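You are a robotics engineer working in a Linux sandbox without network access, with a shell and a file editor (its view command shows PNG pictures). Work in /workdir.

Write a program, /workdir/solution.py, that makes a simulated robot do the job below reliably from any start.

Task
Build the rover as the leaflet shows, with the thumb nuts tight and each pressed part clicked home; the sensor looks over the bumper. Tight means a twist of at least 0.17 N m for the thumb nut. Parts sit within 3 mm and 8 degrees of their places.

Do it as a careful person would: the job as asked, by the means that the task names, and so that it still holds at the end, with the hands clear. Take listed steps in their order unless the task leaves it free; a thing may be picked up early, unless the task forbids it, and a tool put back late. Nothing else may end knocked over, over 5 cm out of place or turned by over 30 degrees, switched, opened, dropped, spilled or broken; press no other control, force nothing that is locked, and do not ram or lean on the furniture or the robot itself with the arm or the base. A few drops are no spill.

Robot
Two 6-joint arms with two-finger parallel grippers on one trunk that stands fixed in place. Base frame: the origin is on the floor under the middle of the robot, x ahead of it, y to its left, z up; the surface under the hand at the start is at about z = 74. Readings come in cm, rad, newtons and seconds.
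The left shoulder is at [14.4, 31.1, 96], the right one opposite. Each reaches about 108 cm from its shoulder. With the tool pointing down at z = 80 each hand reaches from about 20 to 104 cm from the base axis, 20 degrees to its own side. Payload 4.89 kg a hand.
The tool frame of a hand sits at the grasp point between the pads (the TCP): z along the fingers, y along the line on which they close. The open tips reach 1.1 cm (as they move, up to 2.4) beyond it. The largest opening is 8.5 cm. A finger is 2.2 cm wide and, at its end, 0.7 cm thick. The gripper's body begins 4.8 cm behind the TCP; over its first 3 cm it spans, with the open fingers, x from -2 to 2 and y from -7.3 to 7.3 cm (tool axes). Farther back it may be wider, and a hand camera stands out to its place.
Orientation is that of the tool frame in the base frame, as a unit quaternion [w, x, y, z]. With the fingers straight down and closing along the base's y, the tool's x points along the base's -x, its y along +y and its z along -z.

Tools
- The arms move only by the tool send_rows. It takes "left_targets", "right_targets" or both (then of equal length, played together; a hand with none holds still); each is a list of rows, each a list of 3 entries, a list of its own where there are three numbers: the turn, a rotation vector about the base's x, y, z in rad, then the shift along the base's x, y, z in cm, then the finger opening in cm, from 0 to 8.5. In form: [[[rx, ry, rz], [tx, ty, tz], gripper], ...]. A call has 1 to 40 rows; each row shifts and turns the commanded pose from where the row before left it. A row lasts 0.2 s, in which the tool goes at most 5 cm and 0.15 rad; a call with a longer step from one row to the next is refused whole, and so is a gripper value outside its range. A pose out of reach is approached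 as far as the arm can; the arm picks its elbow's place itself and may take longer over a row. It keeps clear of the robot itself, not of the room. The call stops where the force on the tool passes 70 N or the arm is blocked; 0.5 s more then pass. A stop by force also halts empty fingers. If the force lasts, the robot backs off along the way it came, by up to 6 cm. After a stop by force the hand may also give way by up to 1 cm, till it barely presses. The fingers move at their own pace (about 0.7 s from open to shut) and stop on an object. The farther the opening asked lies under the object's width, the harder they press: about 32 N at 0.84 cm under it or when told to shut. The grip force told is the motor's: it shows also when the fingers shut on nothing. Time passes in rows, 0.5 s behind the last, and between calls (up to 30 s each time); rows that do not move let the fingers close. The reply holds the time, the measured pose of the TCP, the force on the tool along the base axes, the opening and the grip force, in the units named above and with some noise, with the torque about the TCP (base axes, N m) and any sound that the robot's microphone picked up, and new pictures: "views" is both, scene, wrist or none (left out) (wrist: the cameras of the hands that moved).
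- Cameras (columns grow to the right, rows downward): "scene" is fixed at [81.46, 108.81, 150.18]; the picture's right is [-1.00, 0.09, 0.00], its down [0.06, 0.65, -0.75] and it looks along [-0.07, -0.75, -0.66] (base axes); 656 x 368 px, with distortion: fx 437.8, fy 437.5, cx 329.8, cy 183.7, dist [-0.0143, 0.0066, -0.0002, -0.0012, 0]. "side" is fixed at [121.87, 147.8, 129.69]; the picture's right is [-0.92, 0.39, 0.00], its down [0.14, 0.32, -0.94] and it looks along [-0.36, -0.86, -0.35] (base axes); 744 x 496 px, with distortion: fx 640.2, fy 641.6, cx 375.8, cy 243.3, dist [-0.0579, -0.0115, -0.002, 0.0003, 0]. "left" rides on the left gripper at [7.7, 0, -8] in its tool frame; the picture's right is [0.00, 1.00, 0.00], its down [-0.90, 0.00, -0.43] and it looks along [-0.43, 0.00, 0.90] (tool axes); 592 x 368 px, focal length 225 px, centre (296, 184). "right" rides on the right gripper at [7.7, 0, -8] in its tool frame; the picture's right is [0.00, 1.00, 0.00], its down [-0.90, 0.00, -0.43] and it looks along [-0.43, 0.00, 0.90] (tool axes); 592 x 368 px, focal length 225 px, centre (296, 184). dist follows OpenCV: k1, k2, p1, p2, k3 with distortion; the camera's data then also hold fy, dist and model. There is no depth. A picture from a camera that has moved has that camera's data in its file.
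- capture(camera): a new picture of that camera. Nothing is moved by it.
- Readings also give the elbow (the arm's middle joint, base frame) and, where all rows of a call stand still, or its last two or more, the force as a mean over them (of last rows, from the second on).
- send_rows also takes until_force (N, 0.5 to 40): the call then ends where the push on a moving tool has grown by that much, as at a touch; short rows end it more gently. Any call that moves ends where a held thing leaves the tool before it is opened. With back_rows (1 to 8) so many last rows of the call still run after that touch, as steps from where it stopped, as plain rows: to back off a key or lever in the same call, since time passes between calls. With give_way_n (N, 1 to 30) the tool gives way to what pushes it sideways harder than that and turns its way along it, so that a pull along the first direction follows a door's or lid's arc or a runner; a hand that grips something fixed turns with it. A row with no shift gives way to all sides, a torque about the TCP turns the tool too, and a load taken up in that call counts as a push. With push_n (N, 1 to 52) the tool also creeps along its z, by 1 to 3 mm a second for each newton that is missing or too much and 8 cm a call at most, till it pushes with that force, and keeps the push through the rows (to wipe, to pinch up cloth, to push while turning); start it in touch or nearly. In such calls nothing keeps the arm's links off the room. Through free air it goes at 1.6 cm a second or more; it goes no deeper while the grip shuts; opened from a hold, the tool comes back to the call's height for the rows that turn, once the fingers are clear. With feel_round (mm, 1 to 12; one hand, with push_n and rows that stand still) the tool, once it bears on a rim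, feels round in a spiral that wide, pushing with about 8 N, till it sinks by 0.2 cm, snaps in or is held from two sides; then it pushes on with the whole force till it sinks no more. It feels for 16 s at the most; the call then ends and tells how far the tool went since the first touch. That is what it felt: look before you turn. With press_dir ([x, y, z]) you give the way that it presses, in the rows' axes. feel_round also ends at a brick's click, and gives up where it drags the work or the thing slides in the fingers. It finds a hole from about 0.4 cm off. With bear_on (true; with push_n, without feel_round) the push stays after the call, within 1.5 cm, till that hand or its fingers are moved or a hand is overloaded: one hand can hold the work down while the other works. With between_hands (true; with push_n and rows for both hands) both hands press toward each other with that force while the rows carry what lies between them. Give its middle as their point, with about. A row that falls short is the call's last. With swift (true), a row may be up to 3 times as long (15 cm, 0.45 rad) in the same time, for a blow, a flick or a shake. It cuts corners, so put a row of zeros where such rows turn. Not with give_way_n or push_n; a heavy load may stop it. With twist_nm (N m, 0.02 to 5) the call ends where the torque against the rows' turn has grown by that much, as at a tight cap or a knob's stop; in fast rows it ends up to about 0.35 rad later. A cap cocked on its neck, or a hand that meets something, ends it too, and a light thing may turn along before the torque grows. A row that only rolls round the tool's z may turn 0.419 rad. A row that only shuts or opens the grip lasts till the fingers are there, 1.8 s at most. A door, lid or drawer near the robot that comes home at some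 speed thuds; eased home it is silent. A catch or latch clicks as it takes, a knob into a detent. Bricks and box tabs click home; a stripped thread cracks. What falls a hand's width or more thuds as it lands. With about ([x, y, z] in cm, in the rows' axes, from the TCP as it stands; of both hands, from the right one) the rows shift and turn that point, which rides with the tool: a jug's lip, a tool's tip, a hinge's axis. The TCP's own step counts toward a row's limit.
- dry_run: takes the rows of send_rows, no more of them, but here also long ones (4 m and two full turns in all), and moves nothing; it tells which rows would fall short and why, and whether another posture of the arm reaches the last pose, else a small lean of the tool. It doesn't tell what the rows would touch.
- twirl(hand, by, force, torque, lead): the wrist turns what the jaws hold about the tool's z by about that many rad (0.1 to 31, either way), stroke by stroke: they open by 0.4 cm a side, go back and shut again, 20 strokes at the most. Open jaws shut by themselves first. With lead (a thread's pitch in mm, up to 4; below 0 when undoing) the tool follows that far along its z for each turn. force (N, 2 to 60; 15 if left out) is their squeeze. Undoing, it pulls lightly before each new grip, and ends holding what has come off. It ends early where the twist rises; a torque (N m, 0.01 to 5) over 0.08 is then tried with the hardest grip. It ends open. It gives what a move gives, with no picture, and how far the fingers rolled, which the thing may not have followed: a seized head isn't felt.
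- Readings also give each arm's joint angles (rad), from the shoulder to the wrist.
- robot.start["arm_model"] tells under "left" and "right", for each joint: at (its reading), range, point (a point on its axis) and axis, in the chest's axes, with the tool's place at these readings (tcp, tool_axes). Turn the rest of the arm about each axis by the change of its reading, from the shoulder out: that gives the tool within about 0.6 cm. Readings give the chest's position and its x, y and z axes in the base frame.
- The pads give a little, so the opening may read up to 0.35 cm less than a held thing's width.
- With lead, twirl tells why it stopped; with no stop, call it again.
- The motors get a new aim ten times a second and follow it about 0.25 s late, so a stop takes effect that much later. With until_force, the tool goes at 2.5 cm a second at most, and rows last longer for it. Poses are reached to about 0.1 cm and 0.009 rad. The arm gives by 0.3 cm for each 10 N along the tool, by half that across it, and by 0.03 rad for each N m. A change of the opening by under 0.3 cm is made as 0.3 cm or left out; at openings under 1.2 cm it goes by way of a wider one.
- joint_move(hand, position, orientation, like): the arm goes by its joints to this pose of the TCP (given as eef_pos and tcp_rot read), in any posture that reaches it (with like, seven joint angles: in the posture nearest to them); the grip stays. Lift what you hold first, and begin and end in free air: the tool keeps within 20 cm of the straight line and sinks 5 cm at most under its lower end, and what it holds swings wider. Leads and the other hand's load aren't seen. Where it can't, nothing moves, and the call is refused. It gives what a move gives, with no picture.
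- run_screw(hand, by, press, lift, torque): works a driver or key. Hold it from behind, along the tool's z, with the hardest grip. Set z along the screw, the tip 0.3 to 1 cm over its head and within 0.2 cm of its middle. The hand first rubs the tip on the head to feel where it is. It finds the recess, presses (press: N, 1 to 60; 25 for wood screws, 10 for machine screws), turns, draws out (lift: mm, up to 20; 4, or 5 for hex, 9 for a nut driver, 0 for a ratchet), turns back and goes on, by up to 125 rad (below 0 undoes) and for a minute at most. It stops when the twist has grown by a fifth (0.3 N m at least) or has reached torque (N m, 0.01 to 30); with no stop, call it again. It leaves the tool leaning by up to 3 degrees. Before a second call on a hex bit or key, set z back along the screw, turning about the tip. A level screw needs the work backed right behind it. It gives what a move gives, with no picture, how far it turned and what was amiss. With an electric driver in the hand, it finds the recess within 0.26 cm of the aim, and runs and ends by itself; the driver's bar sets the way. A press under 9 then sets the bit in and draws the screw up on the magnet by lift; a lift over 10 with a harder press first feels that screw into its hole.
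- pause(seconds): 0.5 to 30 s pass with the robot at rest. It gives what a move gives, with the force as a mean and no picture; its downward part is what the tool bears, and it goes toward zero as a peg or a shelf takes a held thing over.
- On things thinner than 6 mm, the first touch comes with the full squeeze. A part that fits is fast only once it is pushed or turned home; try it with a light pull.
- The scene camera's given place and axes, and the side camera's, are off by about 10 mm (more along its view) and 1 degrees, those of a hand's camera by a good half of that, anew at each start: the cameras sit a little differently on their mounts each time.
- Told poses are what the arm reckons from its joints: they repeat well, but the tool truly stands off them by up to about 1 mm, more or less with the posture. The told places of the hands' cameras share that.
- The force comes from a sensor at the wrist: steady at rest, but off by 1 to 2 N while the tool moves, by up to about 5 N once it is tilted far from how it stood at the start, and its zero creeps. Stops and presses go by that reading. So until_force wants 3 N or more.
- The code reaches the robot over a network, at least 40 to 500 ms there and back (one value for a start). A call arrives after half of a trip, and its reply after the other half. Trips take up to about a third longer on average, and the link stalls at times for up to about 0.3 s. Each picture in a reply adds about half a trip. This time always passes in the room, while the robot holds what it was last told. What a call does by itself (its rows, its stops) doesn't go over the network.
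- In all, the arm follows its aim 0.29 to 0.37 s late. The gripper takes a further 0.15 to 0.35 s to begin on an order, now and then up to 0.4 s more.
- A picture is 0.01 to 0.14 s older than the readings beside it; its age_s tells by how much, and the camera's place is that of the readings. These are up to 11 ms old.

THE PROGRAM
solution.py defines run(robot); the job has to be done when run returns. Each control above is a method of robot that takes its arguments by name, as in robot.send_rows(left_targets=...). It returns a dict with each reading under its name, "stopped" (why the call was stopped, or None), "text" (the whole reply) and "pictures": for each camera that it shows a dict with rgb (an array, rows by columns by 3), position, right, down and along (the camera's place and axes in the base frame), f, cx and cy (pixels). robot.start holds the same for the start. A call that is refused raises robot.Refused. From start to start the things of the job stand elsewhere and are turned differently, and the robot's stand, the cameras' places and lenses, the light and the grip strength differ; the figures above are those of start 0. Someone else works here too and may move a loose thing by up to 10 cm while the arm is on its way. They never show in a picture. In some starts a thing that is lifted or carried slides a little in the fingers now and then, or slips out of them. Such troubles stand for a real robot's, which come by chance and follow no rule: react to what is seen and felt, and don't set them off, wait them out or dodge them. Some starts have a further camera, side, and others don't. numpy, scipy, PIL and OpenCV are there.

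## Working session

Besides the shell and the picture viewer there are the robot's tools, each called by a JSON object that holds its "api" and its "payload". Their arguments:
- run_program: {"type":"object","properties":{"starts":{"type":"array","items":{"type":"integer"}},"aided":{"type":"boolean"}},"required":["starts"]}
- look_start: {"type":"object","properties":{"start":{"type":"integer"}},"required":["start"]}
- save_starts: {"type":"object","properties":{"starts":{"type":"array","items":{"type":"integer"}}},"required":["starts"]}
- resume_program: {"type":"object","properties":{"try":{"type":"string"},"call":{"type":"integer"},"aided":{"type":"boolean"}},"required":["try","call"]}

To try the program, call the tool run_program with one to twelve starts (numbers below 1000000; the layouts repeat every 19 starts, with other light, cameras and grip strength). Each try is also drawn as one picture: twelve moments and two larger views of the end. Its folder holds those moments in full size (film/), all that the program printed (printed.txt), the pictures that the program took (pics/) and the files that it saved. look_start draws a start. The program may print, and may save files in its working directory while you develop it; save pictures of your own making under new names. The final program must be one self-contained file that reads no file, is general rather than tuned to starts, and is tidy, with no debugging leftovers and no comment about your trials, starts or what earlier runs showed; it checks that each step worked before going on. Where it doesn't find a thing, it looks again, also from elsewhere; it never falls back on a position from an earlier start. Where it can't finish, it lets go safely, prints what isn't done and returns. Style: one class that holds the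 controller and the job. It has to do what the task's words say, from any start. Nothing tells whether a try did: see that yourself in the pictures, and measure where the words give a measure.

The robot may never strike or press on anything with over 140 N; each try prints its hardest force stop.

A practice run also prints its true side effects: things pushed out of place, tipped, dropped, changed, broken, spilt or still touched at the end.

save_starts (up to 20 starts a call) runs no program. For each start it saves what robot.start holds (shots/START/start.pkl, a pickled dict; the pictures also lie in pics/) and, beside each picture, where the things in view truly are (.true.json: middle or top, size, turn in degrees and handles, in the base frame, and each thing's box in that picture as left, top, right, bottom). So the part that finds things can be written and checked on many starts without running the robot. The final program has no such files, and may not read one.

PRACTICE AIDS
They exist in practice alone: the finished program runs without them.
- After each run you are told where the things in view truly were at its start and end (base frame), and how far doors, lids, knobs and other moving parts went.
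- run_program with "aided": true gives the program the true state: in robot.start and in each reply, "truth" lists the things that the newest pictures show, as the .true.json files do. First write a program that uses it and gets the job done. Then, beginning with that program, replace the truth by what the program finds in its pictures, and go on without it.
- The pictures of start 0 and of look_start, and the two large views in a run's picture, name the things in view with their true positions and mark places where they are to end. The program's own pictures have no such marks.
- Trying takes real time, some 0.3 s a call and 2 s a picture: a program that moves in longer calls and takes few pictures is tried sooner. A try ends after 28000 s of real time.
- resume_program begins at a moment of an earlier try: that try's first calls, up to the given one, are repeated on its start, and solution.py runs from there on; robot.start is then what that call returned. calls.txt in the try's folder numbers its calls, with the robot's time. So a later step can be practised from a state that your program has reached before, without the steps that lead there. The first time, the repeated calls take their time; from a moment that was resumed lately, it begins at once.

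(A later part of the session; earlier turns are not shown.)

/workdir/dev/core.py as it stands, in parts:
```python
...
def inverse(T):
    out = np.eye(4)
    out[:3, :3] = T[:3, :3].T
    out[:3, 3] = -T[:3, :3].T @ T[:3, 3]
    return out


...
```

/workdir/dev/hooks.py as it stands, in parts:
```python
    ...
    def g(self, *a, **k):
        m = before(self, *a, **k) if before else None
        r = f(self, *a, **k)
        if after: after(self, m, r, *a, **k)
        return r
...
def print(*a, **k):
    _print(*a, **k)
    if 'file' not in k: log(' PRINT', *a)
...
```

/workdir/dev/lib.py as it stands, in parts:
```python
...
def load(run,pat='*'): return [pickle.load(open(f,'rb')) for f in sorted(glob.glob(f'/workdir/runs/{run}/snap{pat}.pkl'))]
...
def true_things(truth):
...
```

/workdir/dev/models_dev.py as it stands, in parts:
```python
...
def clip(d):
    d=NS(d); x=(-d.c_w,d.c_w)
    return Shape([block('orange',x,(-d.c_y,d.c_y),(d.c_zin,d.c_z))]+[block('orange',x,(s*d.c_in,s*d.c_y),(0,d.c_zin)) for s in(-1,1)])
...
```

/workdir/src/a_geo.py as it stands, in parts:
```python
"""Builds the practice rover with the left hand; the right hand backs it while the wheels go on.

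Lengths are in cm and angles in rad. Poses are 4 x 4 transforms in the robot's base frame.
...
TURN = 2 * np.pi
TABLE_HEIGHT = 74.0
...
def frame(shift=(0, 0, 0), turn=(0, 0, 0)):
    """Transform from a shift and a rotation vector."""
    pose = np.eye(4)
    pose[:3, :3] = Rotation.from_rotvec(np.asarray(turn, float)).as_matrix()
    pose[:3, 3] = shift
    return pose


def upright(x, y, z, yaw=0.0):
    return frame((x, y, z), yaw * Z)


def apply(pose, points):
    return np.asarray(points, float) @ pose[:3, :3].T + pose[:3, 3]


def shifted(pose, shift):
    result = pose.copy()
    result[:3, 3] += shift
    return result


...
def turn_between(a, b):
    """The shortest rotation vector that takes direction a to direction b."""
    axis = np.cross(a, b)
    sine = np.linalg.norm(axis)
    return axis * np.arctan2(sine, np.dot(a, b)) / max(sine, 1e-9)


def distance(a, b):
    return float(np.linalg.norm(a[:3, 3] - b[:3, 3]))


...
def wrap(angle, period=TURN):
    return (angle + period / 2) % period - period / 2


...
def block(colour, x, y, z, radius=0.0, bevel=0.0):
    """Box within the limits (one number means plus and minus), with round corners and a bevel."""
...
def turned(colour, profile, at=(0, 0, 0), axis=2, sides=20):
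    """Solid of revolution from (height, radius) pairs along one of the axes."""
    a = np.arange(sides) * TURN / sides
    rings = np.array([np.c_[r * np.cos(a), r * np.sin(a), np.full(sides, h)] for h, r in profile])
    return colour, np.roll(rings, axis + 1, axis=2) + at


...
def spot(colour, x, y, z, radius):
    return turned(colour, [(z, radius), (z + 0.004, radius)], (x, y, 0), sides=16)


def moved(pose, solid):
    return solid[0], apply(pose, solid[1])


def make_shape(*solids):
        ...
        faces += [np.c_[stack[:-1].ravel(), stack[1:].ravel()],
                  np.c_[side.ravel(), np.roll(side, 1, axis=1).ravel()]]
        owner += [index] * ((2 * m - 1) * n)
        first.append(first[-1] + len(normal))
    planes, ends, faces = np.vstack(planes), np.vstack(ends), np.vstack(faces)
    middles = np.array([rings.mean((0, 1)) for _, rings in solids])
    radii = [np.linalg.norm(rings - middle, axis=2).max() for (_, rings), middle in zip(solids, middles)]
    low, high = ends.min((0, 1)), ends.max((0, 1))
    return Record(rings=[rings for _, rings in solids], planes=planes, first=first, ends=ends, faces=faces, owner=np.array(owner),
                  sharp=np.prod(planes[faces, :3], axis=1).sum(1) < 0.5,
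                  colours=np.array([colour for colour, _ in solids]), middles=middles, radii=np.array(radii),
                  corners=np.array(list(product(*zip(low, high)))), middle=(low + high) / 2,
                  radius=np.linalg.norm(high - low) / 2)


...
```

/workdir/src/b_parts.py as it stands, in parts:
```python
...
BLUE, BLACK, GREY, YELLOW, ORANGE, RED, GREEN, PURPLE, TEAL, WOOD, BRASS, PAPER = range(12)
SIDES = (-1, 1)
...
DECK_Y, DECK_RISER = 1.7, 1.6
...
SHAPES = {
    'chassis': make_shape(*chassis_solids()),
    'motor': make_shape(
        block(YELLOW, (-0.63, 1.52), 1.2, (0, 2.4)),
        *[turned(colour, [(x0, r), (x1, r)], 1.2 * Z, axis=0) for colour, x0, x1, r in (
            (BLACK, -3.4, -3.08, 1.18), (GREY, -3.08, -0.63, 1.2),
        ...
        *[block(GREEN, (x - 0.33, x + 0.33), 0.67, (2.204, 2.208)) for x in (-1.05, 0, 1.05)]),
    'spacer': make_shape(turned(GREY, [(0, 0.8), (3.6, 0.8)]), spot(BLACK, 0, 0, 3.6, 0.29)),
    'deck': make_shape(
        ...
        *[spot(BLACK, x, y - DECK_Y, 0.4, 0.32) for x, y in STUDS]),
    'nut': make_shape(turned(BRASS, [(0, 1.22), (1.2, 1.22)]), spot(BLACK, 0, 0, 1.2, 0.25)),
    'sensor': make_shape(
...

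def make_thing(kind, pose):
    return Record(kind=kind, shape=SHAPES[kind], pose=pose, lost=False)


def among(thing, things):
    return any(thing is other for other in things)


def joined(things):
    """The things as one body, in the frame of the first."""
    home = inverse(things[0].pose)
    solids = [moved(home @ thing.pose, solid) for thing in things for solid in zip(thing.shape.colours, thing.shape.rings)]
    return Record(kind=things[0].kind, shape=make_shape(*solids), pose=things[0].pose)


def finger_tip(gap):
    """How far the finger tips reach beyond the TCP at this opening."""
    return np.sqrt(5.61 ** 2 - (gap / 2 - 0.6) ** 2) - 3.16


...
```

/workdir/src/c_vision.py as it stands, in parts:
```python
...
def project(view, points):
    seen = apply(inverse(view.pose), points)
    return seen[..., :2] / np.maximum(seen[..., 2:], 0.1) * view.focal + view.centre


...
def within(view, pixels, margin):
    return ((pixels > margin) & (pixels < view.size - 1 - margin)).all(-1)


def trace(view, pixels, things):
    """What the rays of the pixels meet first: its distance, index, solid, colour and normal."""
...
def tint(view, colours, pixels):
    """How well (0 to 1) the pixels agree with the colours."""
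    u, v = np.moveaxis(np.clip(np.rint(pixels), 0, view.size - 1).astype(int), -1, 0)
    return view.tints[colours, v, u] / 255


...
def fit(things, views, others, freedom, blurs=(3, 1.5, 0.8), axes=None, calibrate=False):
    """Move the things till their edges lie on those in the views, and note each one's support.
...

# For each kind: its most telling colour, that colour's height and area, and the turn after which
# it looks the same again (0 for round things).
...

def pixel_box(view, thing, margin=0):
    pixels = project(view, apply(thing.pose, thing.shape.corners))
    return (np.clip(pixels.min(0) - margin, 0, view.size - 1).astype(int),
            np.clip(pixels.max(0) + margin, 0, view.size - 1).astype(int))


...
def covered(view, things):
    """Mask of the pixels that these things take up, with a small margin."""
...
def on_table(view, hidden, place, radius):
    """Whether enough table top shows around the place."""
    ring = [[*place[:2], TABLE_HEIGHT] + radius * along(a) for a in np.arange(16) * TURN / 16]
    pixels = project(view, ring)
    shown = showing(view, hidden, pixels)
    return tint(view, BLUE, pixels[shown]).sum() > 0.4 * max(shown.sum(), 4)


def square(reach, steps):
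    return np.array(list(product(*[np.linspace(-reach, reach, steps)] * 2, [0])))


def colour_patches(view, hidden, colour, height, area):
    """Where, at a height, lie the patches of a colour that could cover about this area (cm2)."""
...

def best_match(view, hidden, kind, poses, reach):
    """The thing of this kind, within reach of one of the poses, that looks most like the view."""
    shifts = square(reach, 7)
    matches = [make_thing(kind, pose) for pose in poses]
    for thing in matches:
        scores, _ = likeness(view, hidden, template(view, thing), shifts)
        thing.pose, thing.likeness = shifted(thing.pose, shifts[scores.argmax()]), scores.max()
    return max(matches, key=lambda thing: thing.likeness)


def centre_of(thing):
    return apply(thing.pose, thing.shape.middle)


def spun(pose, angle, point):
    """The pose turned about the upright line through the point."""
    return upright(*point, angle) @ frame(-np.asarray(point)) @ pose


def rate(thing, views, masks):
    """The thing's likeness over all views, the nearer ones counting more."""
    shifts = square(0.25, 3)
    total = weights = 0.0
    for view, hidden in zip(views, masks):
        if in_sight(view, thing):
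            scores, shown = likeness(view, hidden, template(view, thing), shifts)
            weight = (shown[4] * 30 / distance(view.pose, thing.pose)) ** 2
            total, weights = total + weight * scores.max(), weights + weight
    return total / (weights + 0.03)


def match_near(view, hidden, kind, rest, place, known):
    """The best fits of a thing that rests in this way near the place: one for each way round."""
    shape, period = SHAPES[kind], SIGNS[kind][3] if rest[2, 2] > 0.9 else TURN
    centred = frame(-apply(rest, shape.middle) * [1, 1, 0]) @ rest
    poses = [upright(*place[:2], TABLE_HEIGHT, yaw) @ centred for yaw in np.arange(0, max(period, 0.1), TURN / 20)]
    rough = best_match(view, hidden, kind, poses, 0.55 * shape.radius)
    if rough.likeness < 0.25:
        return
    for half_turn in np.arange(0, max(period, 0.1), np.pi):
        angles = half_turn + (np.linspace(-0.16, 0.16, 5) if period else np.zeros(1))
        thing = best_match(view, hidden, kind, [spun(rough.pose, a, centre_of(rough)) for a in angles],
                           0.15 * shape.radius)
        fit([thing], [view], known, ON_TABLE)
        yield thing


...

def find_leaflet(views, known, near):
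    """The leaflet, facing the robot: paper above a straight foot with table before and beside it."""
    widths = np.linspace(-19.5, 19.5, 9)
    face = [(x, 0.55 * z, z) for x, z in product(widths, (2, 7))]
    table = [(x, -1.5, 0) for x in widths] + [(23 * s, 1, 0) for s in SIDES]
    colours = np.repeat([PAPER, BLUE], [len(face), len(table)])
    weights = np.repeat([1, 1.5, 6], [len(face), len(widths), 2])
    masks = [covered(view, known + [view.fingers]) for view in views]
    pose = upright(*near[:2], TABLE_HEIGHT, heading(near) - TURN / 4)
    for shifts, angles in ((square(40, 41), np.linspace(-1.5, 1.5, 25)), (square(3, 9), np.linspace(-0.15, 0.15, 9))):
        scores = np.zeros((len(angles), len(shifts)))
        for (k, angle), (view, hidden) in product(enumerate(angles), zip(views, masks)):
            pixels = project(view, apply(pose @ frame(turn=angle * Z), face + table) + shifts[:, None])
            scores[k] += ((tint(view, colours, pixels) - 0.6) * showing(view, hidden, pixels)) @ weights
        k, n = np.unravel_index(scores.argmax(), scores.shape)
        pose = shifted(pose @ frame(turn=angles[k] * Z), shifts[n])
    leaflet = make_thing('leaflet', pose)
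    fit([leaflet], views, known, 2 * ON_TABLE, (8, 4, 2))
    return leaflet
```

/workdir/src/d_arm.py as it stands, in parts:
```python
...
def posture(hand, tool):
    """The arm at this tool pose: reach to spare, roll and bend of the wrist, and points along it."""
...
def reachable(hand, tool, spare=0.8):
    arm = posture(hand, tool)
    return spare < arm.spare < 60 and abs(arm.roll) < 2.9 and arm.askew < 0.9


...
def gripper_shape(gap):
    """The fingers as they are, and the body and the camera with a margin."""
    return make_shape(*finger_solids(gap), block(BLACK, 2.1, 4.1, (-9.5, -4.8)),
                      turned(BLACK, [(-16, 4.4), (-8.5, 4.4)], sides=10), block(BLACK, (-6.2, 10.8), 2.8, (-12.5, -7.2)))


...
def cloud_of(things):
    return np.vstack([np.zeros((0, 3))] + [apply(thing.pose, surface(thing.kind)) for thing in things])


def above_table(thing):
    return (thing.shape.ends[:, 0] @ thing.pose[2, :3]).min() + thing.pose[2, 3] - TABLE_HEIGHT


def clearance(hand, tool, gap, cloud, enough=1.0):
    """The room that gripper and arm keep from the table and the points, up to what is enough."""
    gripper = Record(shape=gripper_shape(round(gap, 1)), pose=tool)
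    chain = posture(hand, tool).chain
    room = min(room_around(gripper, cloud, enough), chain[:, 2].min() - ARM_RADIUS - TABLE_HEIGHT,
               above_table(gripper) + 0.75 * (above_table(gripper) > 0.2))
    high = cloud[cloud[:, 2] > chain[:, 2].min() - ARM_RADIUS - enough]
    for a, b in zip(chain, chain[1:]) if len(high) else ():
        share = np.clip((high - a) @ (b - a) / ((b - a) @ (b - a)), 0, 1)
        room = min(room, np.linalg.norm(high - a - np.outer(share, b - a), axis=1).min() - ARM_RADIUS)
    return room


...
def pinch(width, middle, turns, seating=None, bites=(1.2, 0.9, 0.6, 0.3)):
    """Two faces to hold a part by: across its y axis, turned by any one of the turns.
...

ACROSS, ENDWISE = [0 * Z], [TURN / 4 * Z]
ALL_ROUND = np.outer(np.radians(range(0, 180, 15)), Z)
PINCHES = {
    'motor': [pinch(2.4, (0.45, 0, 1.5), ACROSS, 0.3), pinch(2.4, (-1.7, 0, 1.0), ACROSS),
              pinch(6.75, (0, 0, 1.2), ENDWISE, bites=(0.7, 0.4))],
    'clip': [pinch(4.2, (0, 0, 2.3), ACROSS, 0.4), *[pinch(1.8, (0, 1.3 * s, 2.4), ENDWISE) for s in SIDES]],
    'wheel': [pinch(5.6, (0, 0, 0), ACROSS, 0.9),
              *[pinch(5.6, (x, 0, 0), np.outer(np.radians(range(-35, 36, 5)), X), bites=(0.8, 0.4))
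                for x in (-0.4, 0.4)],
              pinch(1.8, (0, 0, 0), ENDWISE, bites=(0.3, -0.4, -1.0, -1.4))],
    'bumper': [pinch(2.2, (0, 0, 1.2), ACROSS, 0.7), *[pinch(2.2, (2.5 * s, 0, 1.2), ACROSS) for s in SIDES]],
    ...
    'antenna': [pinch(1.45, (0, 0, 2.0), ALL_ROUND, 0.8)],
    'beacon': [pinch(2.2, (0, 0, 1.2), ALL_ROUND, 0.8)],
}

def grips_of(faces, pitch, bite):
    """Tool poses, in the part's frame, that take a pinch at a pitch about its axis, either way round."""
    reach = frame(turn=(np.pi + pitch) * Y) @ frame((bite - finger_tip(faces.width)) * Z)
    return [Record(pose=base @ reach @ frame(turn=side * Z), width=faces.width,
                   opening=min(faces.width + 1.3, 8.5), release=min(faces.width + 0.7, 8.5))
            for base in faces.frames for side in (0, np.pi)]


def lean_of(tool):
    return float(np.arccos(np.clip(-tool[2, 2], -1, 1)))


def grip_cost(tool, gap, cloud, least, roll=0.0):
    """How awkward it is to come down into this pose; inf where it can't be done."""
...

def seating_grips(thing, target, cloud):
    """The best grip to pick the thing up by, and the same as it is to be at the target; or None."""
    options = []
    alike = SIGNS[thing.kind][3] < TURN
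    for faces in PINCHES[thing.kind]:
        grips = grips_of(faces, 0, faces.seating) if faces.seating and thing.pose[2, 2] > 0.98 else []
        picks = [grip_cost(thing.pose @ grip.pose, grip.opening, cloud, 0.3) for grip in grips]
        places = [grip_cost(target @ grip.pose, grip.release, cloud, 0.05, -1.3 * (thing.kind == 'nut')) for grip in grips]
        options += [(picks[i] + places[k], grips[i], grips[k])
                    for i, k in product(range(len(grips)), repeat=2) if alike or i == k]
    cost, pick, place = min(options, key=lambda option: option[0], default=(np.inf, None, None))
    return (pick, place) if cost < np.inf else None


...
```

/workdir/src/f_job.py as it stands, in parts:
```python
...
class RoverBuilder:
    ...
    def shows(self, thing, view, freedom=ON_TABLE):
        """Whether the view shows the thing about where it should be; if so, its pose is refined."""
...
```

View /tmp/a.png

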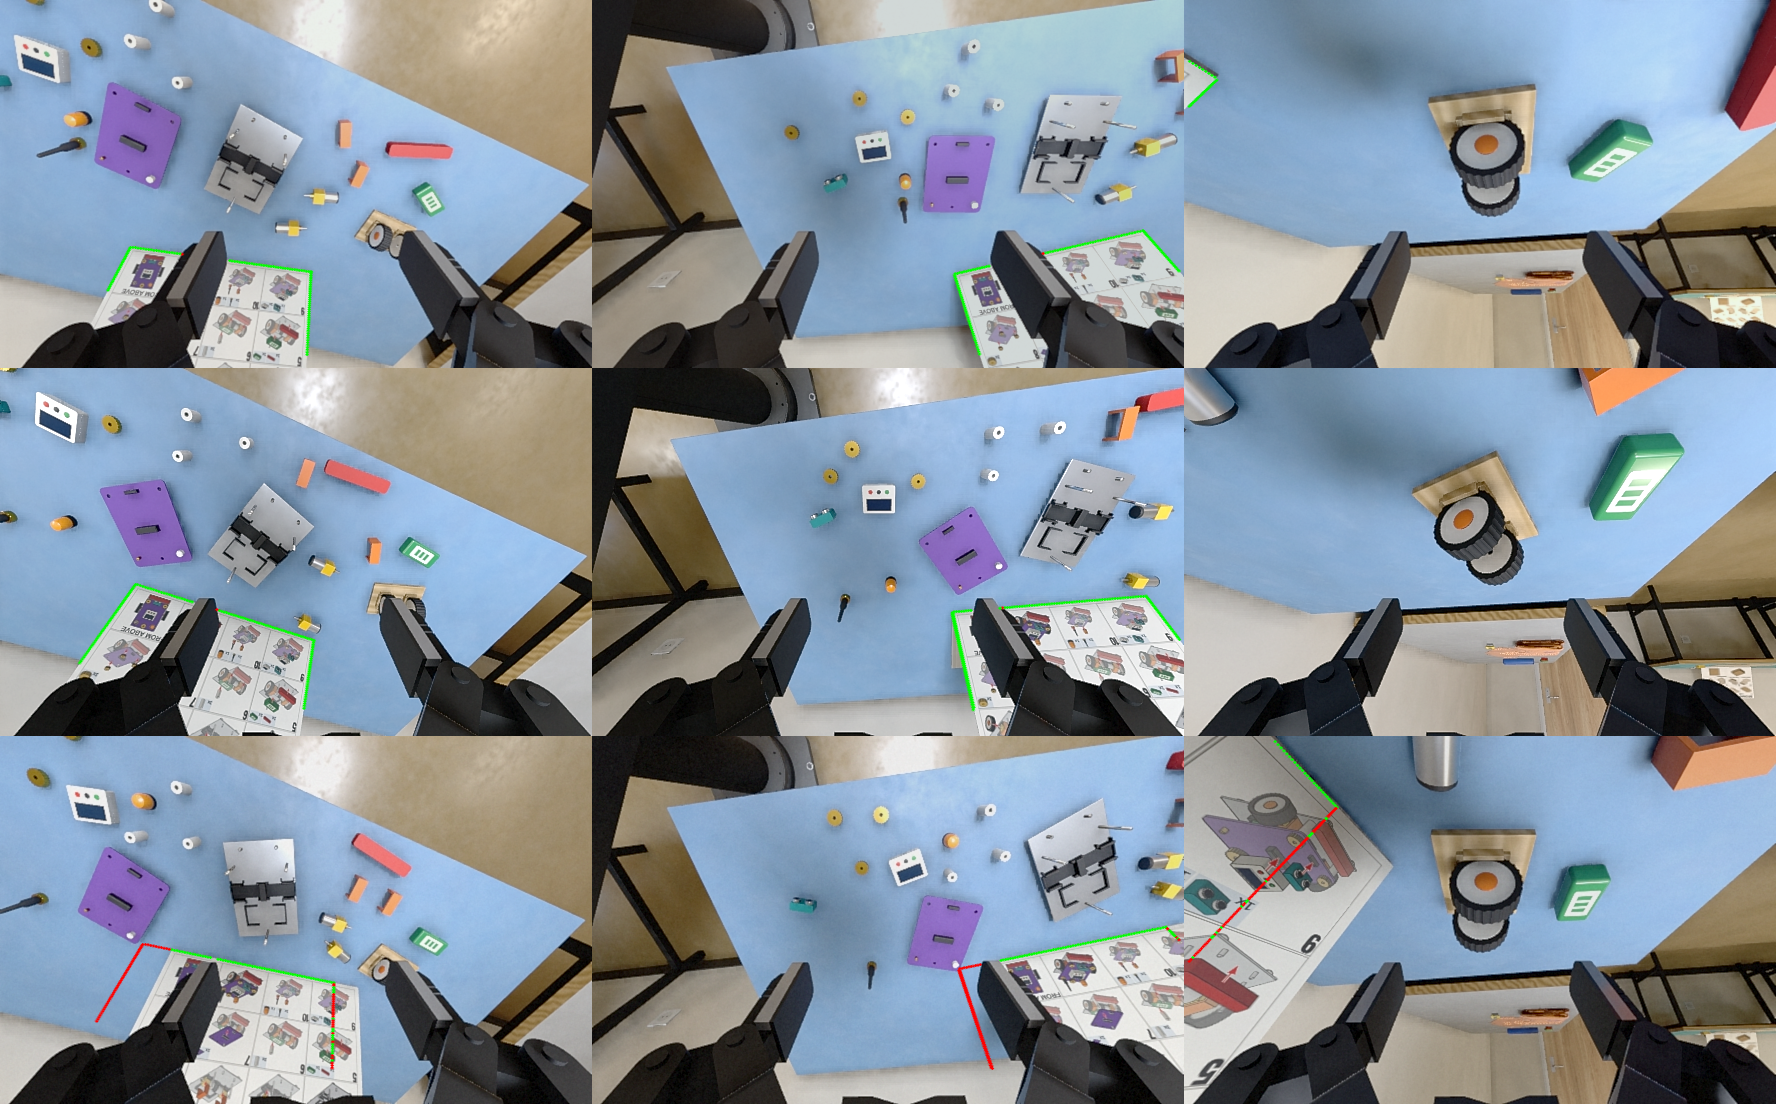

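```bash
cd /workdir; cp -r src src_bak1; python3 - <<'E'
p='src/a_geo.py'; s=open(p).read()
s=s.replace('''"""Builds the practice rover with the left hand; the right hand backs it while the wheels go on.
''','''"""Builds the practice rover with the left hand, step by step as its leaflet shows.
''')
s=s.replace('''    return Record(rings=[rings for _, rings in solids], planes=planes, first=first, ends=ends, faces=faces, owner=np.array(owner),
                  sharp=np.prod(planes[faces, :3], axis=1).sum(1) < 0.5,
''','''    return Record(rings=[rings for _, rings in solids], planes=planes, first=first, ends=ends, faces=faces,
                  owner=np.array(owner), sharp=np.prod(planes[faces, :3], axis=1).sum(1) < 0.5,
''')
s=s.replace('''    return turned(colour, [(z, radius), (z + 0.004, radius)], (x, y, 0), sides=16)''','''    return turned(colour, [(z - 0.004, radius), (z + 0.004, radius)], (x, y, 0), sides=16)''')
open(p,'w').write(s)

p='src/b_parts.py'; s=open(p).read()
s=s.replace("spot(BLACK, 0, 0, 3.6, 0.29)),","*[spot(BLACK, 0, 0, z, 0.29) for z in (0, 3.6)]),")
s=s.replace("spot(BLACK, 0, 0, 1.2, 0.25)),","*[spot(BLACK, 0, 0, z, 0.25) for z in (0, 1.2)]),")
s=s.replace('''def among(thing, things):''','''def placed(thing, pose):
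    """A trial copy of the thing at another pose."""
    return Record(kind=thing.kind, shape=thing.shape, pose=pose)


def centre_of(thing):
    return apply(thing.pose, thing.shape.middle)


def above_table(thing):
    return (thing.shape.ends[:, 0] @ thing.pose[2, :3]).min() + thing.pose[2, 3] - TABLE_HEIGHT


def righted(kind, pose, up):
    """Of the poses in which a part looks the same, the one whose top points most nearly up."""
    x, y, z = up @ pose[:3, :3]
    period, middle = ROLL_PERIODS.get(kind, TURN), SHAPES[kind].middle
    roll = np.arctan2(-y, z) - wrap(np.arctan2(-y, z), period)
    spin = np.arctan2(y, x) if YAW_PERIODS[kind] == 0 and abs(z) < 0.9 else 0.0
    return pose @ frame(middle, spin * Z) @ frame(turn=roll * X) @ frame(-middle)


def among(thing, things):''')
s=s.replace('''

def make_thing(kind, pose):''','''# The turns about their upright and about their x axis after which things look the same again.
YAW_PERIODS = {'chassis': TURN, 'deck': TURN, 'full rack': np.pi, 'bumper': np.pi, 'battery': np.pi, 'clip': np.pi,
               'controller': TURN, 'sensor': TURN, 'motor': TURN, 'wheel': TURN,
               'beacon': 0, 'antenna': 0, 'nut': 0, 'spacer': 0}
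ROLL_PERIODS = {'wheel': 1e-6, 'motor': TURN / 4, 'nut': np.pi, 'spacer': np.pi}


def make_thing(kind, pose):''')
s=s.replace('''    solids = [moved(home @ thing.pose, solid) for thing in things for solid in zip(thing.shape.colours, thing.shape.rings)]
''','''    solids = [moved(home @ thing.pose, solid)
              for thing in things for solid in zip(thing.shape.colours, thing.shape.rings)]
''')
open(p,'w').write(s)

p='src/c_vision.py'; s=open(p).read()
a=s.index("# For each kind: its most telling"); b=s.index("def pixel_box")
s=s[:a]+'''# For each kind: its most telling colour, and that colour's height and area.
SIGNS = {
    'chassis': (BLACK, 2.0, 45), 'deck': (PURPLE, 2.0, 170), 'full rack': (WOOD, 0.6, 60), 'bumper': (RED, 1.5, 30),
    'battery': (GREEN, 1.5, 18), 'controller': (GREY, 1.5, 22), 'sensor': (TEAL, 1.8, 10), 'motor': (YELLOW, 1.5, 7),
    'beacon': (ORANGE, 2.3, 5), 'clip': (ORANGE, 2.5, 10), 'antenna': (BLACK, 3.5, 4), 'nut': (BRASS, 0.9, 5),
    'spacer': (GREY, 2.0, 5), 'wheel': (BLACK, 2.8, 16)}
ON_TABLE = np.array([1, 1, 0, 0, 0, 0.3])
ANYHOW = np.array([1, 1, 1, 0.3, 0.3, 0.3])
LIKELY = 0.48


'''+s[b:]
s=s.replace('''def best_match(view, hidden, kind, poses, reach):
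    """The thing of this kind, within reach of one of the poses, that looks most like the view."""
    shifts = square(reach, 7)
    matches = [make_thing(kind, pose) for pose in poses]
    for thing in matches:
''','''def best_match(view, hidden, guesses, reach, steps=7):
    """The guess that, shifted within reach, looks most like the view."""
    shifts = square(reach, steps)
    for thing in guesses:
''')
s=s.replace("    return max(matches, key=lambda thing: thing.likeness)","    return max(guesses, key=lambda thing: thing.likeness)")
s=s.replace('''def centre_of(thing):
    return apply(thing.pose, thing.shape.middle)


''','')
s=s.replace('''def spun(pose, angle, point):
    """The pose turned about the upright line through the point."""
    return upright(*point, angle) @ frame(-np.asarray(point)) @ pose
''','''def spun(thing, angles):
    """Copies of the thing, turned by these angles about the upright line through its centre."""
    return [placed(thing, upright(*centre_of(thing), a) @ frame(-centre_of(thing)) @ thing.pose) for a in angles]
''')
s=s.replace('''def rate(thing, views, masks):
    """The thing's likeness over all views, the nearer ones counting more."""
    shifts = square(0.25, 3)''','''def rate(thing, views, masks, reach=0.25):
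    """The thing's likeness over all views, the nearer ones counting more."""
    shifts = square(reach, 3)''')
a=s.index("def match_near"); b=s.index("def find_leaflet")
s=s[:a]+'''def match_near(view, hidden, kind, place, known):
    """The best fits of a thing that stands near the place: one for each way round."""
    shape, period = SHAPES[kind], YAW_PERIODS[kind]
    foot = TABLE_HEIGHT + DECK_RISER * (kind == 'deck') - shape.corners[0, 2]
    guess = make_thing(kind, frame([*(place - shape.middle)[:2], foot]))
    rough = best_match(view, hidden, spun(guess, np.arange(0, max(period, 0.1), TURN / 20)), 0.55 * shape.radius)
    for half_turn in np.arange(0, max(period, 0.1), np.pi) if rough.likeness > 0.25 else ():
        angles = half_turn + (np.linspace(-0.16, 0.16, 5) if period else np.zeros(1))
        thing = make_thing(kind, best_match(view, hidden, spun(rough, angles), 0.15 * shape.radius).pose)
        fit([thing], [view], known, ON_TABLE)
        yield thing


def find(kind, views, known):
    """Upright things of a kind that the views show beside the known ones, the likeliest first."""
    radius, found = SHAPES[kind].radius, []
    masks = [covered(view, known + [view.fingers]) for view in views]
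    for view, hidden in zip(views, masks):
        for place in colour_patches(view, hidden, *SIGNS[kind]):
            settled = any(np.linalg.norm(place - centre_of(f)) < 0.7 * radius and f.likeness > 0.65 for f in found)
            if settled or not on_table(view, hidden, place, radius + 1):
                continue
            for thing in match_near(view, hidden, kind, place, known):
                thing.likeness = 0.6 * rate(thing, views, masks) + 0.5 * thing.support
                found.append(thing)
    kept = []
    for thing in sorted(found, key=lambda f: -f.likeness):
        if all(np.linalg.norm(centre_of(other) - centre_of(thing)) > max(0.8 * radius, 1.5) for other in kept):
            kept.append(thing)
    return kept


'''+s[b:]
s=s.replace('''    widths = np.linspace(-19.5, 19.5, 9)
    face = [(x, 0.55 * z, z) for x, z in product(widths, (2, 7))]
    table = [(x, -1.5, 0) for x in widths] + [(23 * s, 1, 0) for s in SIDES]
    colours = np.repeat([PAPER, BLUE], [len(face), len(table)])
    weights = np.repeat([1, 1.5, 6], [len(face), len(widths), 2])
''','''    widths, heights = np.linspace(-19.5, 19.5, 9), (2, 5, 8)
    face = [(x, 0.55 * z, z) for x, z in product(widths, heights)]
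    table = [(x, -1.5, 0) for x in widths] + [(22.5 * s, 0.55 * z, z) for s, z in product(SIDES, heights)]
    colours = np.repeat([PAPER, BLUE], [len(face), len(table)])
    weights = np.repeat([1, 2], [len(face), len(table)])
''')
s=s.replace('''    return leaflet
''','''    return leaflet


# ------------------------------------------------------------------------------------ finding strays

def rendered(view, things, step):
    """What the fingers (index 0) and the things put into each block of step x step pixels."""
    grid = np.stack(np.meshgrid(*[np.arange(0, size, step) + (step - 1) / 2 for size in view.size]), -1)
    met = trace(view, grid.reshape(-1, 2), [view.fingers] + things)
    return Record(pixels=grid, **{name: getattr(met, name).reshape(grid.shape[:2])
                                  for name in ('depth', 'index', 'colour')})


def vanished(view, things):
    """The things in whose places the view shows too much bare table."""
    met = rendered(view, things, 3)
    bare = tint(view, BLUE, met.pixels)
    cores = [cv2.erode(np.uint8(met.index == k + 1), np.ones((3, 3), np.uint8)) > 0 for k in range(len(things))]
    return [thing for thing, core in zip(things, cores) if core.sum() > 8 and bare[core].mean() > 0.4]


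def against(view, known):
    """The view with the known things counted as table top, and with their distance at each pixel."""
    met = rendered(view, known, 2)
    depth, colours, fingers = (cv2.resize(np.float32(layer), view.size, interpolation=cv2.INTER_NEAREST)
                               for layer in (np.minimum(met.depth, 999), met.colour, met.index == 0))
    depth[cv2.dilate(fingers, np.ones((9, 9), np.uint8)) > 0] = 0
    tints = view.tints.copy()
    for colour in range(len(tints)):
        expected = cv2.dilate(np.uint8(colours == colour), np.ones((7, 7), np.uint8))
        tints[BLUE] = np.maximum(tints[BLUE], view.tints[colour] * expected)
    tints[:, depth == 0] = 0
    return Record(**{**vars(view), 'tints': tints, 'depth': depth})


def stray_places(kind, views, near):
    """The likeliest points at which the views agree on a patch of this kind's colour that nothing explains."""
    colour, _, area = SIGNS[kind]
    points = (square(18, 61)[:, None] + np.outer(np.arange(0.7, 9, 0.5), Z)).reshape(-1, 3) + [*near[:2], TABLE_HEIGHT]
    votes = []
    for view in views:
        size = 0.35 * np.sqrt(area) * view.focal / np.linalg.norm(view.pose[:3, 3] - near)
        stray = cv2.GaussianBlur(np.float32(np.minimum(view.tints[colour], 255 - view.tints[BLUE])), (0, 0), size)
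        pixels = project(view, points)
        u, v = np.clip(np.rint(pixels), 0, view.size - 1).astype(int).T
        votes.append(stray[v, u] * within(view, pixels, 0))
    votes = np.sort(votes, axis=0)
    score = (votes.sum(0) - 0.6 * votes[-1]) * (votes[-2] > 20)
    for _ in range(3):
        if score.any():
            place = points[score.argmax()]
            score[np.linalg.norm((points - place) * [1, 1, 0.4], axis=1) < SHAPES[kind].radius + 1] = 0
            yield place


def lying_at(kind, place):
    """The part in all sorts of attitudes, with its telling colour at the place."""
    shape = SHAPES[kind]
    heart = np.average(shape.middles, axis=0, weights=(shape.colours == SIGNS[kind][0]) * shape.radii ** 2)
    spins = np.arange(4 if YAW_PERIODS[kind] else 1) * TURN / 4
    tilts = [(0, 0), (np.pi, 0), *product(np.radians([45, 90, 135]), spins)]
    return [make_thing(kind, frame(place, yaw * Z) @ frame(turn=tilt * X) @ frame(turn=spin * Z) @ frame(-heart))
            for yaw, (tilt, spin) in product(np.arange(20) * TURN / 20, tilts)]


def settle(thing, views, known):
    """Fit a thing that may lie anyhow, and make it upright or grounded where it nearly is."""
    fit([thing], views, known, ANYHOW, (6, 3, 1.5, 0.8))
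    thing.pose = righted(thing.kind, thing.pose, Z)
    if thing.pose[2, 2] > 0.99:
        centre = centre_of(thing)
        thing.pose = frame(centre, turn_between(thing.pose[:3, 2], Z)) @ frame(-centre) @ thing.pose
    if above_table(thing) < 0.3:
        thing.pose = shifted(thing.pose, -above_table(thing) * Z)
    fit([thing], views, known, ON_TABLE, (1.5, 0.8))


def find_stray(kind, views, known, near):
    """The likeliest pose near a point of a part that may have toppled or lie on something; or None."""
    def masks_at(point):
        return [view.depth < np.linalg.norm(view.pose[:3, 3] - point) - 0.3 * SHAPES[kind].radius for view in plain]

    plain = [against(view, known) for view in views]
    found = find(kind, views, known)[:2]
    for place in stray_places(kind, plain, near):
        masks = masks_at(place)
        found += sorted(lying_at(kind, place), key=lambda guess: -rate(guess, plain, masks, 0.4))[:10]
    for thing in found:
        settle(thing, views, known)
        looks = rate(thing, plain, masks_at(centre_of(thing)))
        thing.likeness = 0.6 * looks + 0.5 * thing.support + 0.02 * (thing.pose[2, 2] > 0.99)
    return max((thing for thing in found if thing.likeness > LIKELY), key=lambda thing: thing.likeness, default=None)
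''')
open(p,'w').write(s)

p='src/d_arm.py'; s=open(p).read()
a=s.index("def above_table"); b=s.index("def clearance")
s=s[:a]+s[b:]
s=s.replace('''                      turned(BLACK, [(-16, 4.4), (-8.5, 4.4)], sides=10), block(BLACK, (-6.2, 10.8), 2.8, (-12.5, -7.2)))''','''                      turned(BLACK, [(-16, 4.4), (-8.5, 4.4)], sides=10),
                      block(BLACK, (-6.2, 10.8), 2.8, (-12.5, -7.2)))''')
s=s.replace('''              *[pinch(5.6, (x, 0, 0), np.outer(np.radians(range(-35, 36, 5)), X), bites=(0.8, 0.4))
                for x in (-0.4, 0.4)],
              pinch(1.8, (0, 0, 0), ENDWISE, bites=(0.3, -0.4, -1.0, -1.4))],''','''              *[pinch(5.6, (0.4 * s, 0, 0), np.outer(np.radians(range(-90, 90, 5)), X), bites=(0.8, 0.4, 0.2))
                for s in SIDES],
              pinch(1.8, (0, 0, 0), ENDWISE, bites=(0.3, -0.4, -1.0, -1.5, -2.0))],''')
s=s.replace('''    'beacon': [pinch(2.2, (0, 0, 1.2), ALL_ROUND, 0.8)],''','''    'beacon': [pinch(2.2, (0, 0, 1.2), ALL_ROUND, 0.8), pinch(2.2, (0, 0, 1.8), ALL_ROUND)],''')
a=s.index("def grips_of"); b=s.index("def lean_of")
s=s[:a]+'''def grips_of(faces, base, bite, pitch=0.0, aside=0.0):
    """Tool poses, in the part's frame, that take a pinch at a pitch about its axis, either way round."""
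    pose = base @ frame(turn=(np.pi + pitch) * Y) @ frame((aside, 0, bite - finger_tip(faces.width)))
    return [Record(pose=pose @ frame(turn=side * Z), width=faces.width,
                   opening=min(faces.width + 1.3, 8.5), release=min(faces.width + 0.7, 8.5)) for side in (0, np.pi)]


'''+s[b:]
a=s.index("def seating_grips")
s=s[:a]+'''def seating_grips(part, target, cloud):
    """The best grip to pick the part up by, and the same as it is to be at the target; or None."""
    options = []
    alike, roll = YAW_PERIODS[part.kind] < TURN, TWIRL_START * (part.kind == 'nut')
    for faces in PINCHES[part.kind]:
        if faces.seating and part.pose[2, 2] > 0.98:
            grips = [grip for base in faces.frames for grip in grips_of(faces, base, faces.seating)]
            picks = [grip_cost(part.pose @ grip.pose, grip.opening, cloud, 0.3) for grip in grips]
            places = [grip_cost(target @ grip.pose, grip.release, cloud, 0.05, roll) for grip in grips]
            options += [(picks[i] + places[k], grips[i], grips[k])
                        for i, k in product(range(len(grips)), repeat=2) if alike or i == k]
    cost, pick, place = min(options, key=lambda option: option[0], default=(np.inf, None, None))
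    return (pick, place) if cost < np.inf else None


def landing(kind, in_hand):
    """The tool's lean that sets a held part down most nearly upright, and the tilt that is left."""
    x, _, z = righted(kind, in_hand, -Z)[:3, 2]
    lean = np.arctan2(-x, -z)
    return np.clip(lean, *LEANS), abs(lean - np.clip(lean, *LEANS))


def carrying_grip(part, cloud):
    """A grip, leaning as little as may be, to pick the part up by and set it down upright; or None."""
    options = []
    for rank, faces in enumerate(PINCHES[part.kind]):
        for base, pitch in product(faces.frames, np.radians(range(-180, 180, 5))):
            lean = lean_of(part.pose @ base @ frame(turn=(np.pi + pitch) * Y))
            if lean < 1.1:
                options += [(2 * lean + 0.8 * (1.2 - bite) + 0.6 * abs(aside) + 0.3 * min(rank, 1),
                             (faces, base, bite, pitch, aside))
                            for bite, aside in product(faces.bites, (0, -0.6, 0.6) if lean > 0.4 else (0,))]
    best = (np.inf, None)
    for cost, choice in sorted(options, key=lambda option: option[0]):
        if cost >= best[0]:
            break
        for grip in grips_of(*choice):
            tool = part.pose @ grip.pose
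            if reachable('left', tool, 0.2) and above_table(Record(shape=gripper_shape(grip.width), pose=tool)) > 0.2:
                total = cost + 8 * landing(part.kind, inverse(grip.pose))[1]
                total += grip_cost(tool, grip.opening, cloud, 0.2) if total < best[0] else 0
                best = min(best, (total, grip), key=lambda option: option[0])
    return best[1]


'''
s=s.replace('''ACROSS, ENDWISE =''','''# How far the tool can lean near the table: with the camera uppermost, and with it underneath.
LEANS = (-1.05, 0.7)
TWIRL_START = -1.3
ACROSS, ENDWISE =''')
open(p,'w').write(s)
E
cat > dev/g3.py <<'E'
from lib import *
def layout(k):
    T=[]
    for f in glob.glob(f'/workdir/shots/{k}/pics/*.true.json'):
        for t in true_things(json.load(open(f))['things']):
            if not any(distance(t.pose,o.pose)<.5 for o in T): T.append(t)
    return T
def tell(t,g,cloud):
    if not g: return 'NONE'
    tool=t.pose@g.pose; a=posture('left',tool); tip=apply(g.pose,finger_tip(g.width)*Z)
    return f'w{g.width} spare{a.spare:.1f} lean{np.degrees(lean_of(tool)):.0f} tilt{np.degrees(np.arcsin(tool[2,1])):.0f} roll{a.roll:.1f} c{clearance("left",tool,g.opening,cloud):.2f} tip{tip.round(1)} land{np.degrees(landing(t.kind,inverse(g.pose))).round()}'
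if __name__=='__main__':
  for k in range(19):
    T=layout(k); W=sorted([t for t in T if t.kind=='wheel'],key=lambda t:t.pose[0,3])
    w=W[-1]
    if w.pose[0,0]<0: w.pose=w.pose@frame(turn=np.pi*Z)
    rack=make_thing('rack',shifted(w.pose@frame((-2.75,0,0)),-3.62*Z))
    cloud=cloud_of([t for t in T if t.kind in('battery','bumper')]+[rack]); t0=time.time()
    print(k,tell(w,carrying_grip(w,cloud),cloud),f'{time.time()-t0:.1f}s')
  for kind,turn in(('spacer',X),('antenna',X),('beacon',X),('nut',X),('wheel',Y),('wheel',-Y),('clip',Y),('clip',2*Y),('sensor',X),('sensor',-X),('controller',2*X),('battery',X),('bumper',X)):
    for yaw in (0,1.5,3.3):
        t=make_thing(kind,upright(70,20,80,yaw)@frame(turn=turn*np.pi/2)@frame(turn=(.3*Z if YAW_PERIODS[kind]==0 else 0*Z))); t.pose=righted(kind,shifted(t.pose,-above_table(t)*Z),Z); t0=time.time()
        cloud=np.zeros((0,3)); print(kind,turn,yaw,tell(t,carrying_grip(t,cloud),cloud),f'{time.time()-t0:.1f}s')
E
cd dev; python3 g3.py
```

```text
0 w5.6 spare0.9 lean42 tilt-15 roll-0.4 c0.94 tip[-0.3 -0.  -0.1] land[40.  0.] 6.1s
1 w5.6 spare0.7 lean42 tilt-15 roll-0.6 c0.94 tip[-0.3 -0.  -0.1] land[40.  0.] 11.1s
2 w5.6 spare1.6 lean42 tilt-35 roll-1.0 c0.30 tip[-0.3 -0.1 -0.1] land[25.  0.] 12.9s
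3 w5.6 spare0.3 lean44 tilt-20 roll-0.4 c0.64 tip[-0.1 -0.1 -0.3] land[40.  0.] 6.0s
4 w5.6 spare0.5 lean40 tilt0 roll-0.1 c1.00 tip[ 0.8  0.  -0.9] land[40.  0.] 0.5s
5 w5.6 spare0.3 lean45 tilt-30 roll-0.8 c0.37 tip[-0.3 -0.1 -0.1] land[35.  0.] 7.2s
6 w5.6 spare1.2 lean40 tilt-5 roll-0.2 c1.00 tip[ 0.1 -0.1 -0.6] land[40.  0.] 1.0s
7 w5.6 spare0.9 lean38 tilt-30 roll-0.9 c0.46 tip[-0.3 -0.1 -0.2] land[25.  0.] 10.6s
8 w5.6 spare1.2 lean40 tilt-20 roll-0.8 c0.77 tip[-0.3 -0.1 -0.2] land[35.  0.] 10.0s
9 w5.6 spare0.4 lean42 tilt-35 roll-0.9 c0.30 tip[-0.3 -0.1 -0.1] land[25.  0.] 8.8s
10 w5.6 spare0.6 lean42 tilt-15 roll-0.3 c0.94 tip[-0.3 -0.  -0.1] land[40.  0.] 7.6s
11 w5.6 spare0.5 lean42 tilt-15 roll-0.3 c0.94 tip[-0.3 -0.  -0.1] land[40.  0.] 5.6s
12 w5.6 spare1.3 lean41 tilt-10 roll-0.2 c1.00 tip[-0.1 -0.1 -0.3] land[40.  0.] 1.4s
13 w5.6 spare0.3 lean40 tilt-20 roll-0.8 c0.77 tip[-0.3 -0.1 -0.2] land[35.  0.] 12.3s
14 w5.6 spare1.0 lean45 tilt-30 roll-0.9 c0.37 tip[-0.3 -0.1 -0.1] land[35.  0.] 9.5s
15 w5.6 spare1.8 lean40 tilt-5 roll-0.4 c1.00 tip[ 0.1 -0.1 -0.6] land[40.  0.] 1.0s
16 w1.8 spare1.0 lean45 tilt-0 roll0.5 c1.00 tip[0.  0.3 0.3] land[0. 0.] 7.3s
17 w5.6 spare0.3 lean44 tilt-20 roll-0.3 c0.64 tip[-0.1 -0.1 -0.3] land[40.  0.] 6.0s
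18 w5.6 spare1.4 lean31 tilt-10 roll-0.6 c0.92 tip[-0.  -0.1 -0.7] land[30.  0.] 0.9s
spacer [1. 0. 0.] 0 w1.6 spare28.0 lean30 tilt-0 roll1.6 c1.00 tip[0.  0.  3.1] land[-60.   0.] 0.4s
spacer [1. 0. 0.] 1.5 w1.6 spare34.0 lean30 tilt-0 roll-0.1 c1.00 tip[0.  0.  3.1] land[-60.   0.] 0.3s
spacer [1. 0. 0.] 3.3 w1.6 spare31.1 lean30 tilt0 roll1.5 c1.00 tip[0.  0.  1.7] land[-60.   0.] 0.4s
antenna [1. 0. 0.] 0 w1.45 spare18.6 lean30 tilt0 roll-2.0 c1.00 tip[-0.3  0.   1.8] land[-60.   0.] 0.3s
antenna [1. 0. 0.] 1.5 w1.45 spare4.7 lean40 tilt0 roll-0.0 c1.00 tip[-0.1  0.   1.2] land[40. 10.] 0.6s
antenna [1. 0. 0.] 3.3 w1.45 spare31.1 lean30 tilt0 roll1.5 c1.00 tip[-0.3  0.   1.8] land[-60.   0.] 0.2s
beacon [1. 0. 0.] 0 w2.2 spare19.0 lean30 tilt0 roll-2.0 c1.00 tip[-0.3  0.   1. ] land[-60.   0.] 0.5s
beacon [1. 0. 0.] 1.5 w2.2 spare3.3 lean45 tilt0 roll-0.0 c1.00 tip[0.  0.  0.4] land[40.  5.] 1.1s
beacon [1. 0. 0.] 3.3 w2.2 spare30.9 lean30 tilt0 roll1.5 c1.00 tip[-0.3  0.   1. ] land[-60.   0.] 0.4s
nut [1. 0. 0.] 0 w2.5 spare28.4 lean30 tilt-0 roll1.6 c1.00 tip[-0.3  0.   0.7] land[-60.   0.] 0.3s
nut [1. 0. 0.] 1.5 w2.5 spare36.3 lean30 tilt-0 roll-0.1 c1.00 tip[-0.3  0.   0.7] land[-60.   0.] 0.2s
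nut [1. 0. 0.] 3.3 w2.5 spare30.7 lean30 tilt0 roll1.5 c1.00 tip[-0.3  0.   0.4] land[-60.   0.] 0.2s
wheel [0. 1. 0.] 0 w5.6 spare36.9 lean30 tilt0 roll0.0 c1.00 tip[-0.1 -0.   0.2] land[-60.   0.] 1.5s
wheel [0. 1. 0.] 1.5 w5.6 spare36.9 lean30 tilt0 roll0.0 c1.00 tip[-0.1 -0.2 -0. ] land[-60.   0.] 1.6s
wheel [0. 1. 0.] 3.3 w5.6 spare36.7 lean30 tilt-0 roll-0.0 c1.00 tip[-0.1  0.1 -0.2] land[-60.   0.] 1.5s
wheel [-0. -1. -0.] 0 w5.6 spare36.9 lean30 tilt-0 roll0.0 c1.00 tip[ 0.1 -0.  -0.2] land[-60.   0.] 1.5s
wheel [-0. -1. -0.] 1.5 w5.6 spare36.9 lean30 tilt-0 roll0.0 c1.00 tip[ 0.1 -0.2  0. ] land[-60.   0.] 1.6s
wheel [-0. -1. -0.] 3.3 w5.6 spare36.7 lean30 tilt-0 roll-0.0 c1.00 tip[0.1 0.1 0.2] land[-60.   0.] 1.5s
clip [0. 1. 0.] 0 w4.2 spare4.7 lean40 tilt0 roll-0.1 c1.00 tip[-0.2  0.   1.6] land[40. 10.] 0.1s
clip [0. 1. 0.] 1.5 w4.2 spare27.5 lean30 tilt-0 roll1.8 c1.00 tip[-0.   0.   1.6] land[-60.   0.] 0.1s
clip [0. 1. 0.] 3.3 w4.2 spare37.1 lean30 tilt-0 roll-0.3 c1.00 tip[-0.   0.   1.6] land[-60.   0.] 0.1s
clip [0. 2. 0.] 0 w4.2 spare38.1 lean40 tilt0 roll-0.1 c1.00 tip[-0.7  0.   2.1] land[-60.  80.] 0.2s
clip [0. 2. 0.] 1.5 w4.2 spare27.6 lean40 tilt-0 roll1.8 c1.00 tip[0.7 0.  2.1] land[-60.  80.] 0.2s
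clip [0. 2. 0.] 3.3 w4.2 spare36.9 lean40 tilt-0 roll-0.3 c1.00 tip[0.7 0.  2.1] land[-60.  80.] 0.2s
sensor [1. 0. 0.] 0 w4.2 spare18.8 lean30 tilt0 roll-2.0 c1.00 tip[-0.  -0.5  1.6] land[-60.   0.] 0.1s
sensor [1. 0. 0.] 1.5 w4.2 spare5.2 lean40 tilt-0 roll-0.0 c1.00 tip[-0.  -0.3  0.9] land[40. 10.] 0.1s
sensor [1. 0. 0.] 3.3 w4.2 spare31.0 lean30 tilt0 roll1.5 c1.00 tip[-0.  -0.5  1.6] land[-60.   0.] 0.0s
sensor [-1. -0. -0.] 0 w4.2 spare28.6 lean30 tilt0 roll1.7 c1.00 tip[-0.  -0.   1.2] land[-60.   0.] 0.1s
sensor [-1. -0. -0.] 1.5 w4.2 spare38.1 lean30 tilt0 roll-0.1 c1.00 tip[-0.  -0.   1.2] land[-60.   0.] 0.0s
sensor [-1. -0. -0.] 3.3 w4.2 spare16.9 lean30 tilt0 roll-2.1 c1.00 tip[-0.  -0.   1.2] land[-60.   0.] 0.1s
controller [2. 0. 0.] 0 w4.8 spare37.8 lean40 tilt-0 roll-0.1 c1.00 tip[0.8 0.  1.2] land[-60.  80.] 0.2s
controller [2. 0. 0.] 1.5 w5.6 spare38.1 lean40 tilt-0 roll-0.1 c1.00 tip[0.  0.8 1.2] land[-60.  80.] 0.2s
controller [2. 0. 0.] 3.3 w4.8 spare36.7 lean40 tilt0 roll-0.3 c1.00 tip[-0.8  0.   1.2] land[-60.  80.] 0.2s
battery [1. 0. 0.] 0 w7.0 spare19.3 lean30 tilt0 roll-1.9 c1.00 tip[-0.  -0.8  0.9] land[-60.   0.] 0.1s
battery [1. 0. 0.] 1.5 w7.0 spare3.5 lean45 tilt-0 roll-0.0 c1.00 tip[-0.  -0.6  0.8] land[40.  5.] 0.1s
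battery [1. 0. 0.] 3.3 w7.0 spare30.8 lean30 tilt0 roll1.5 c1.00 tip[-0.  -0.8  0.9] land[-60.   0.] 0.0s
bumper [1. 0. 0.] 0 NONE 0.0s
bumper [1. 0. 0.] 1.5 NONE 0.0s
bumper [1. 0. 0.] 3.3 NONE 0.0s
```

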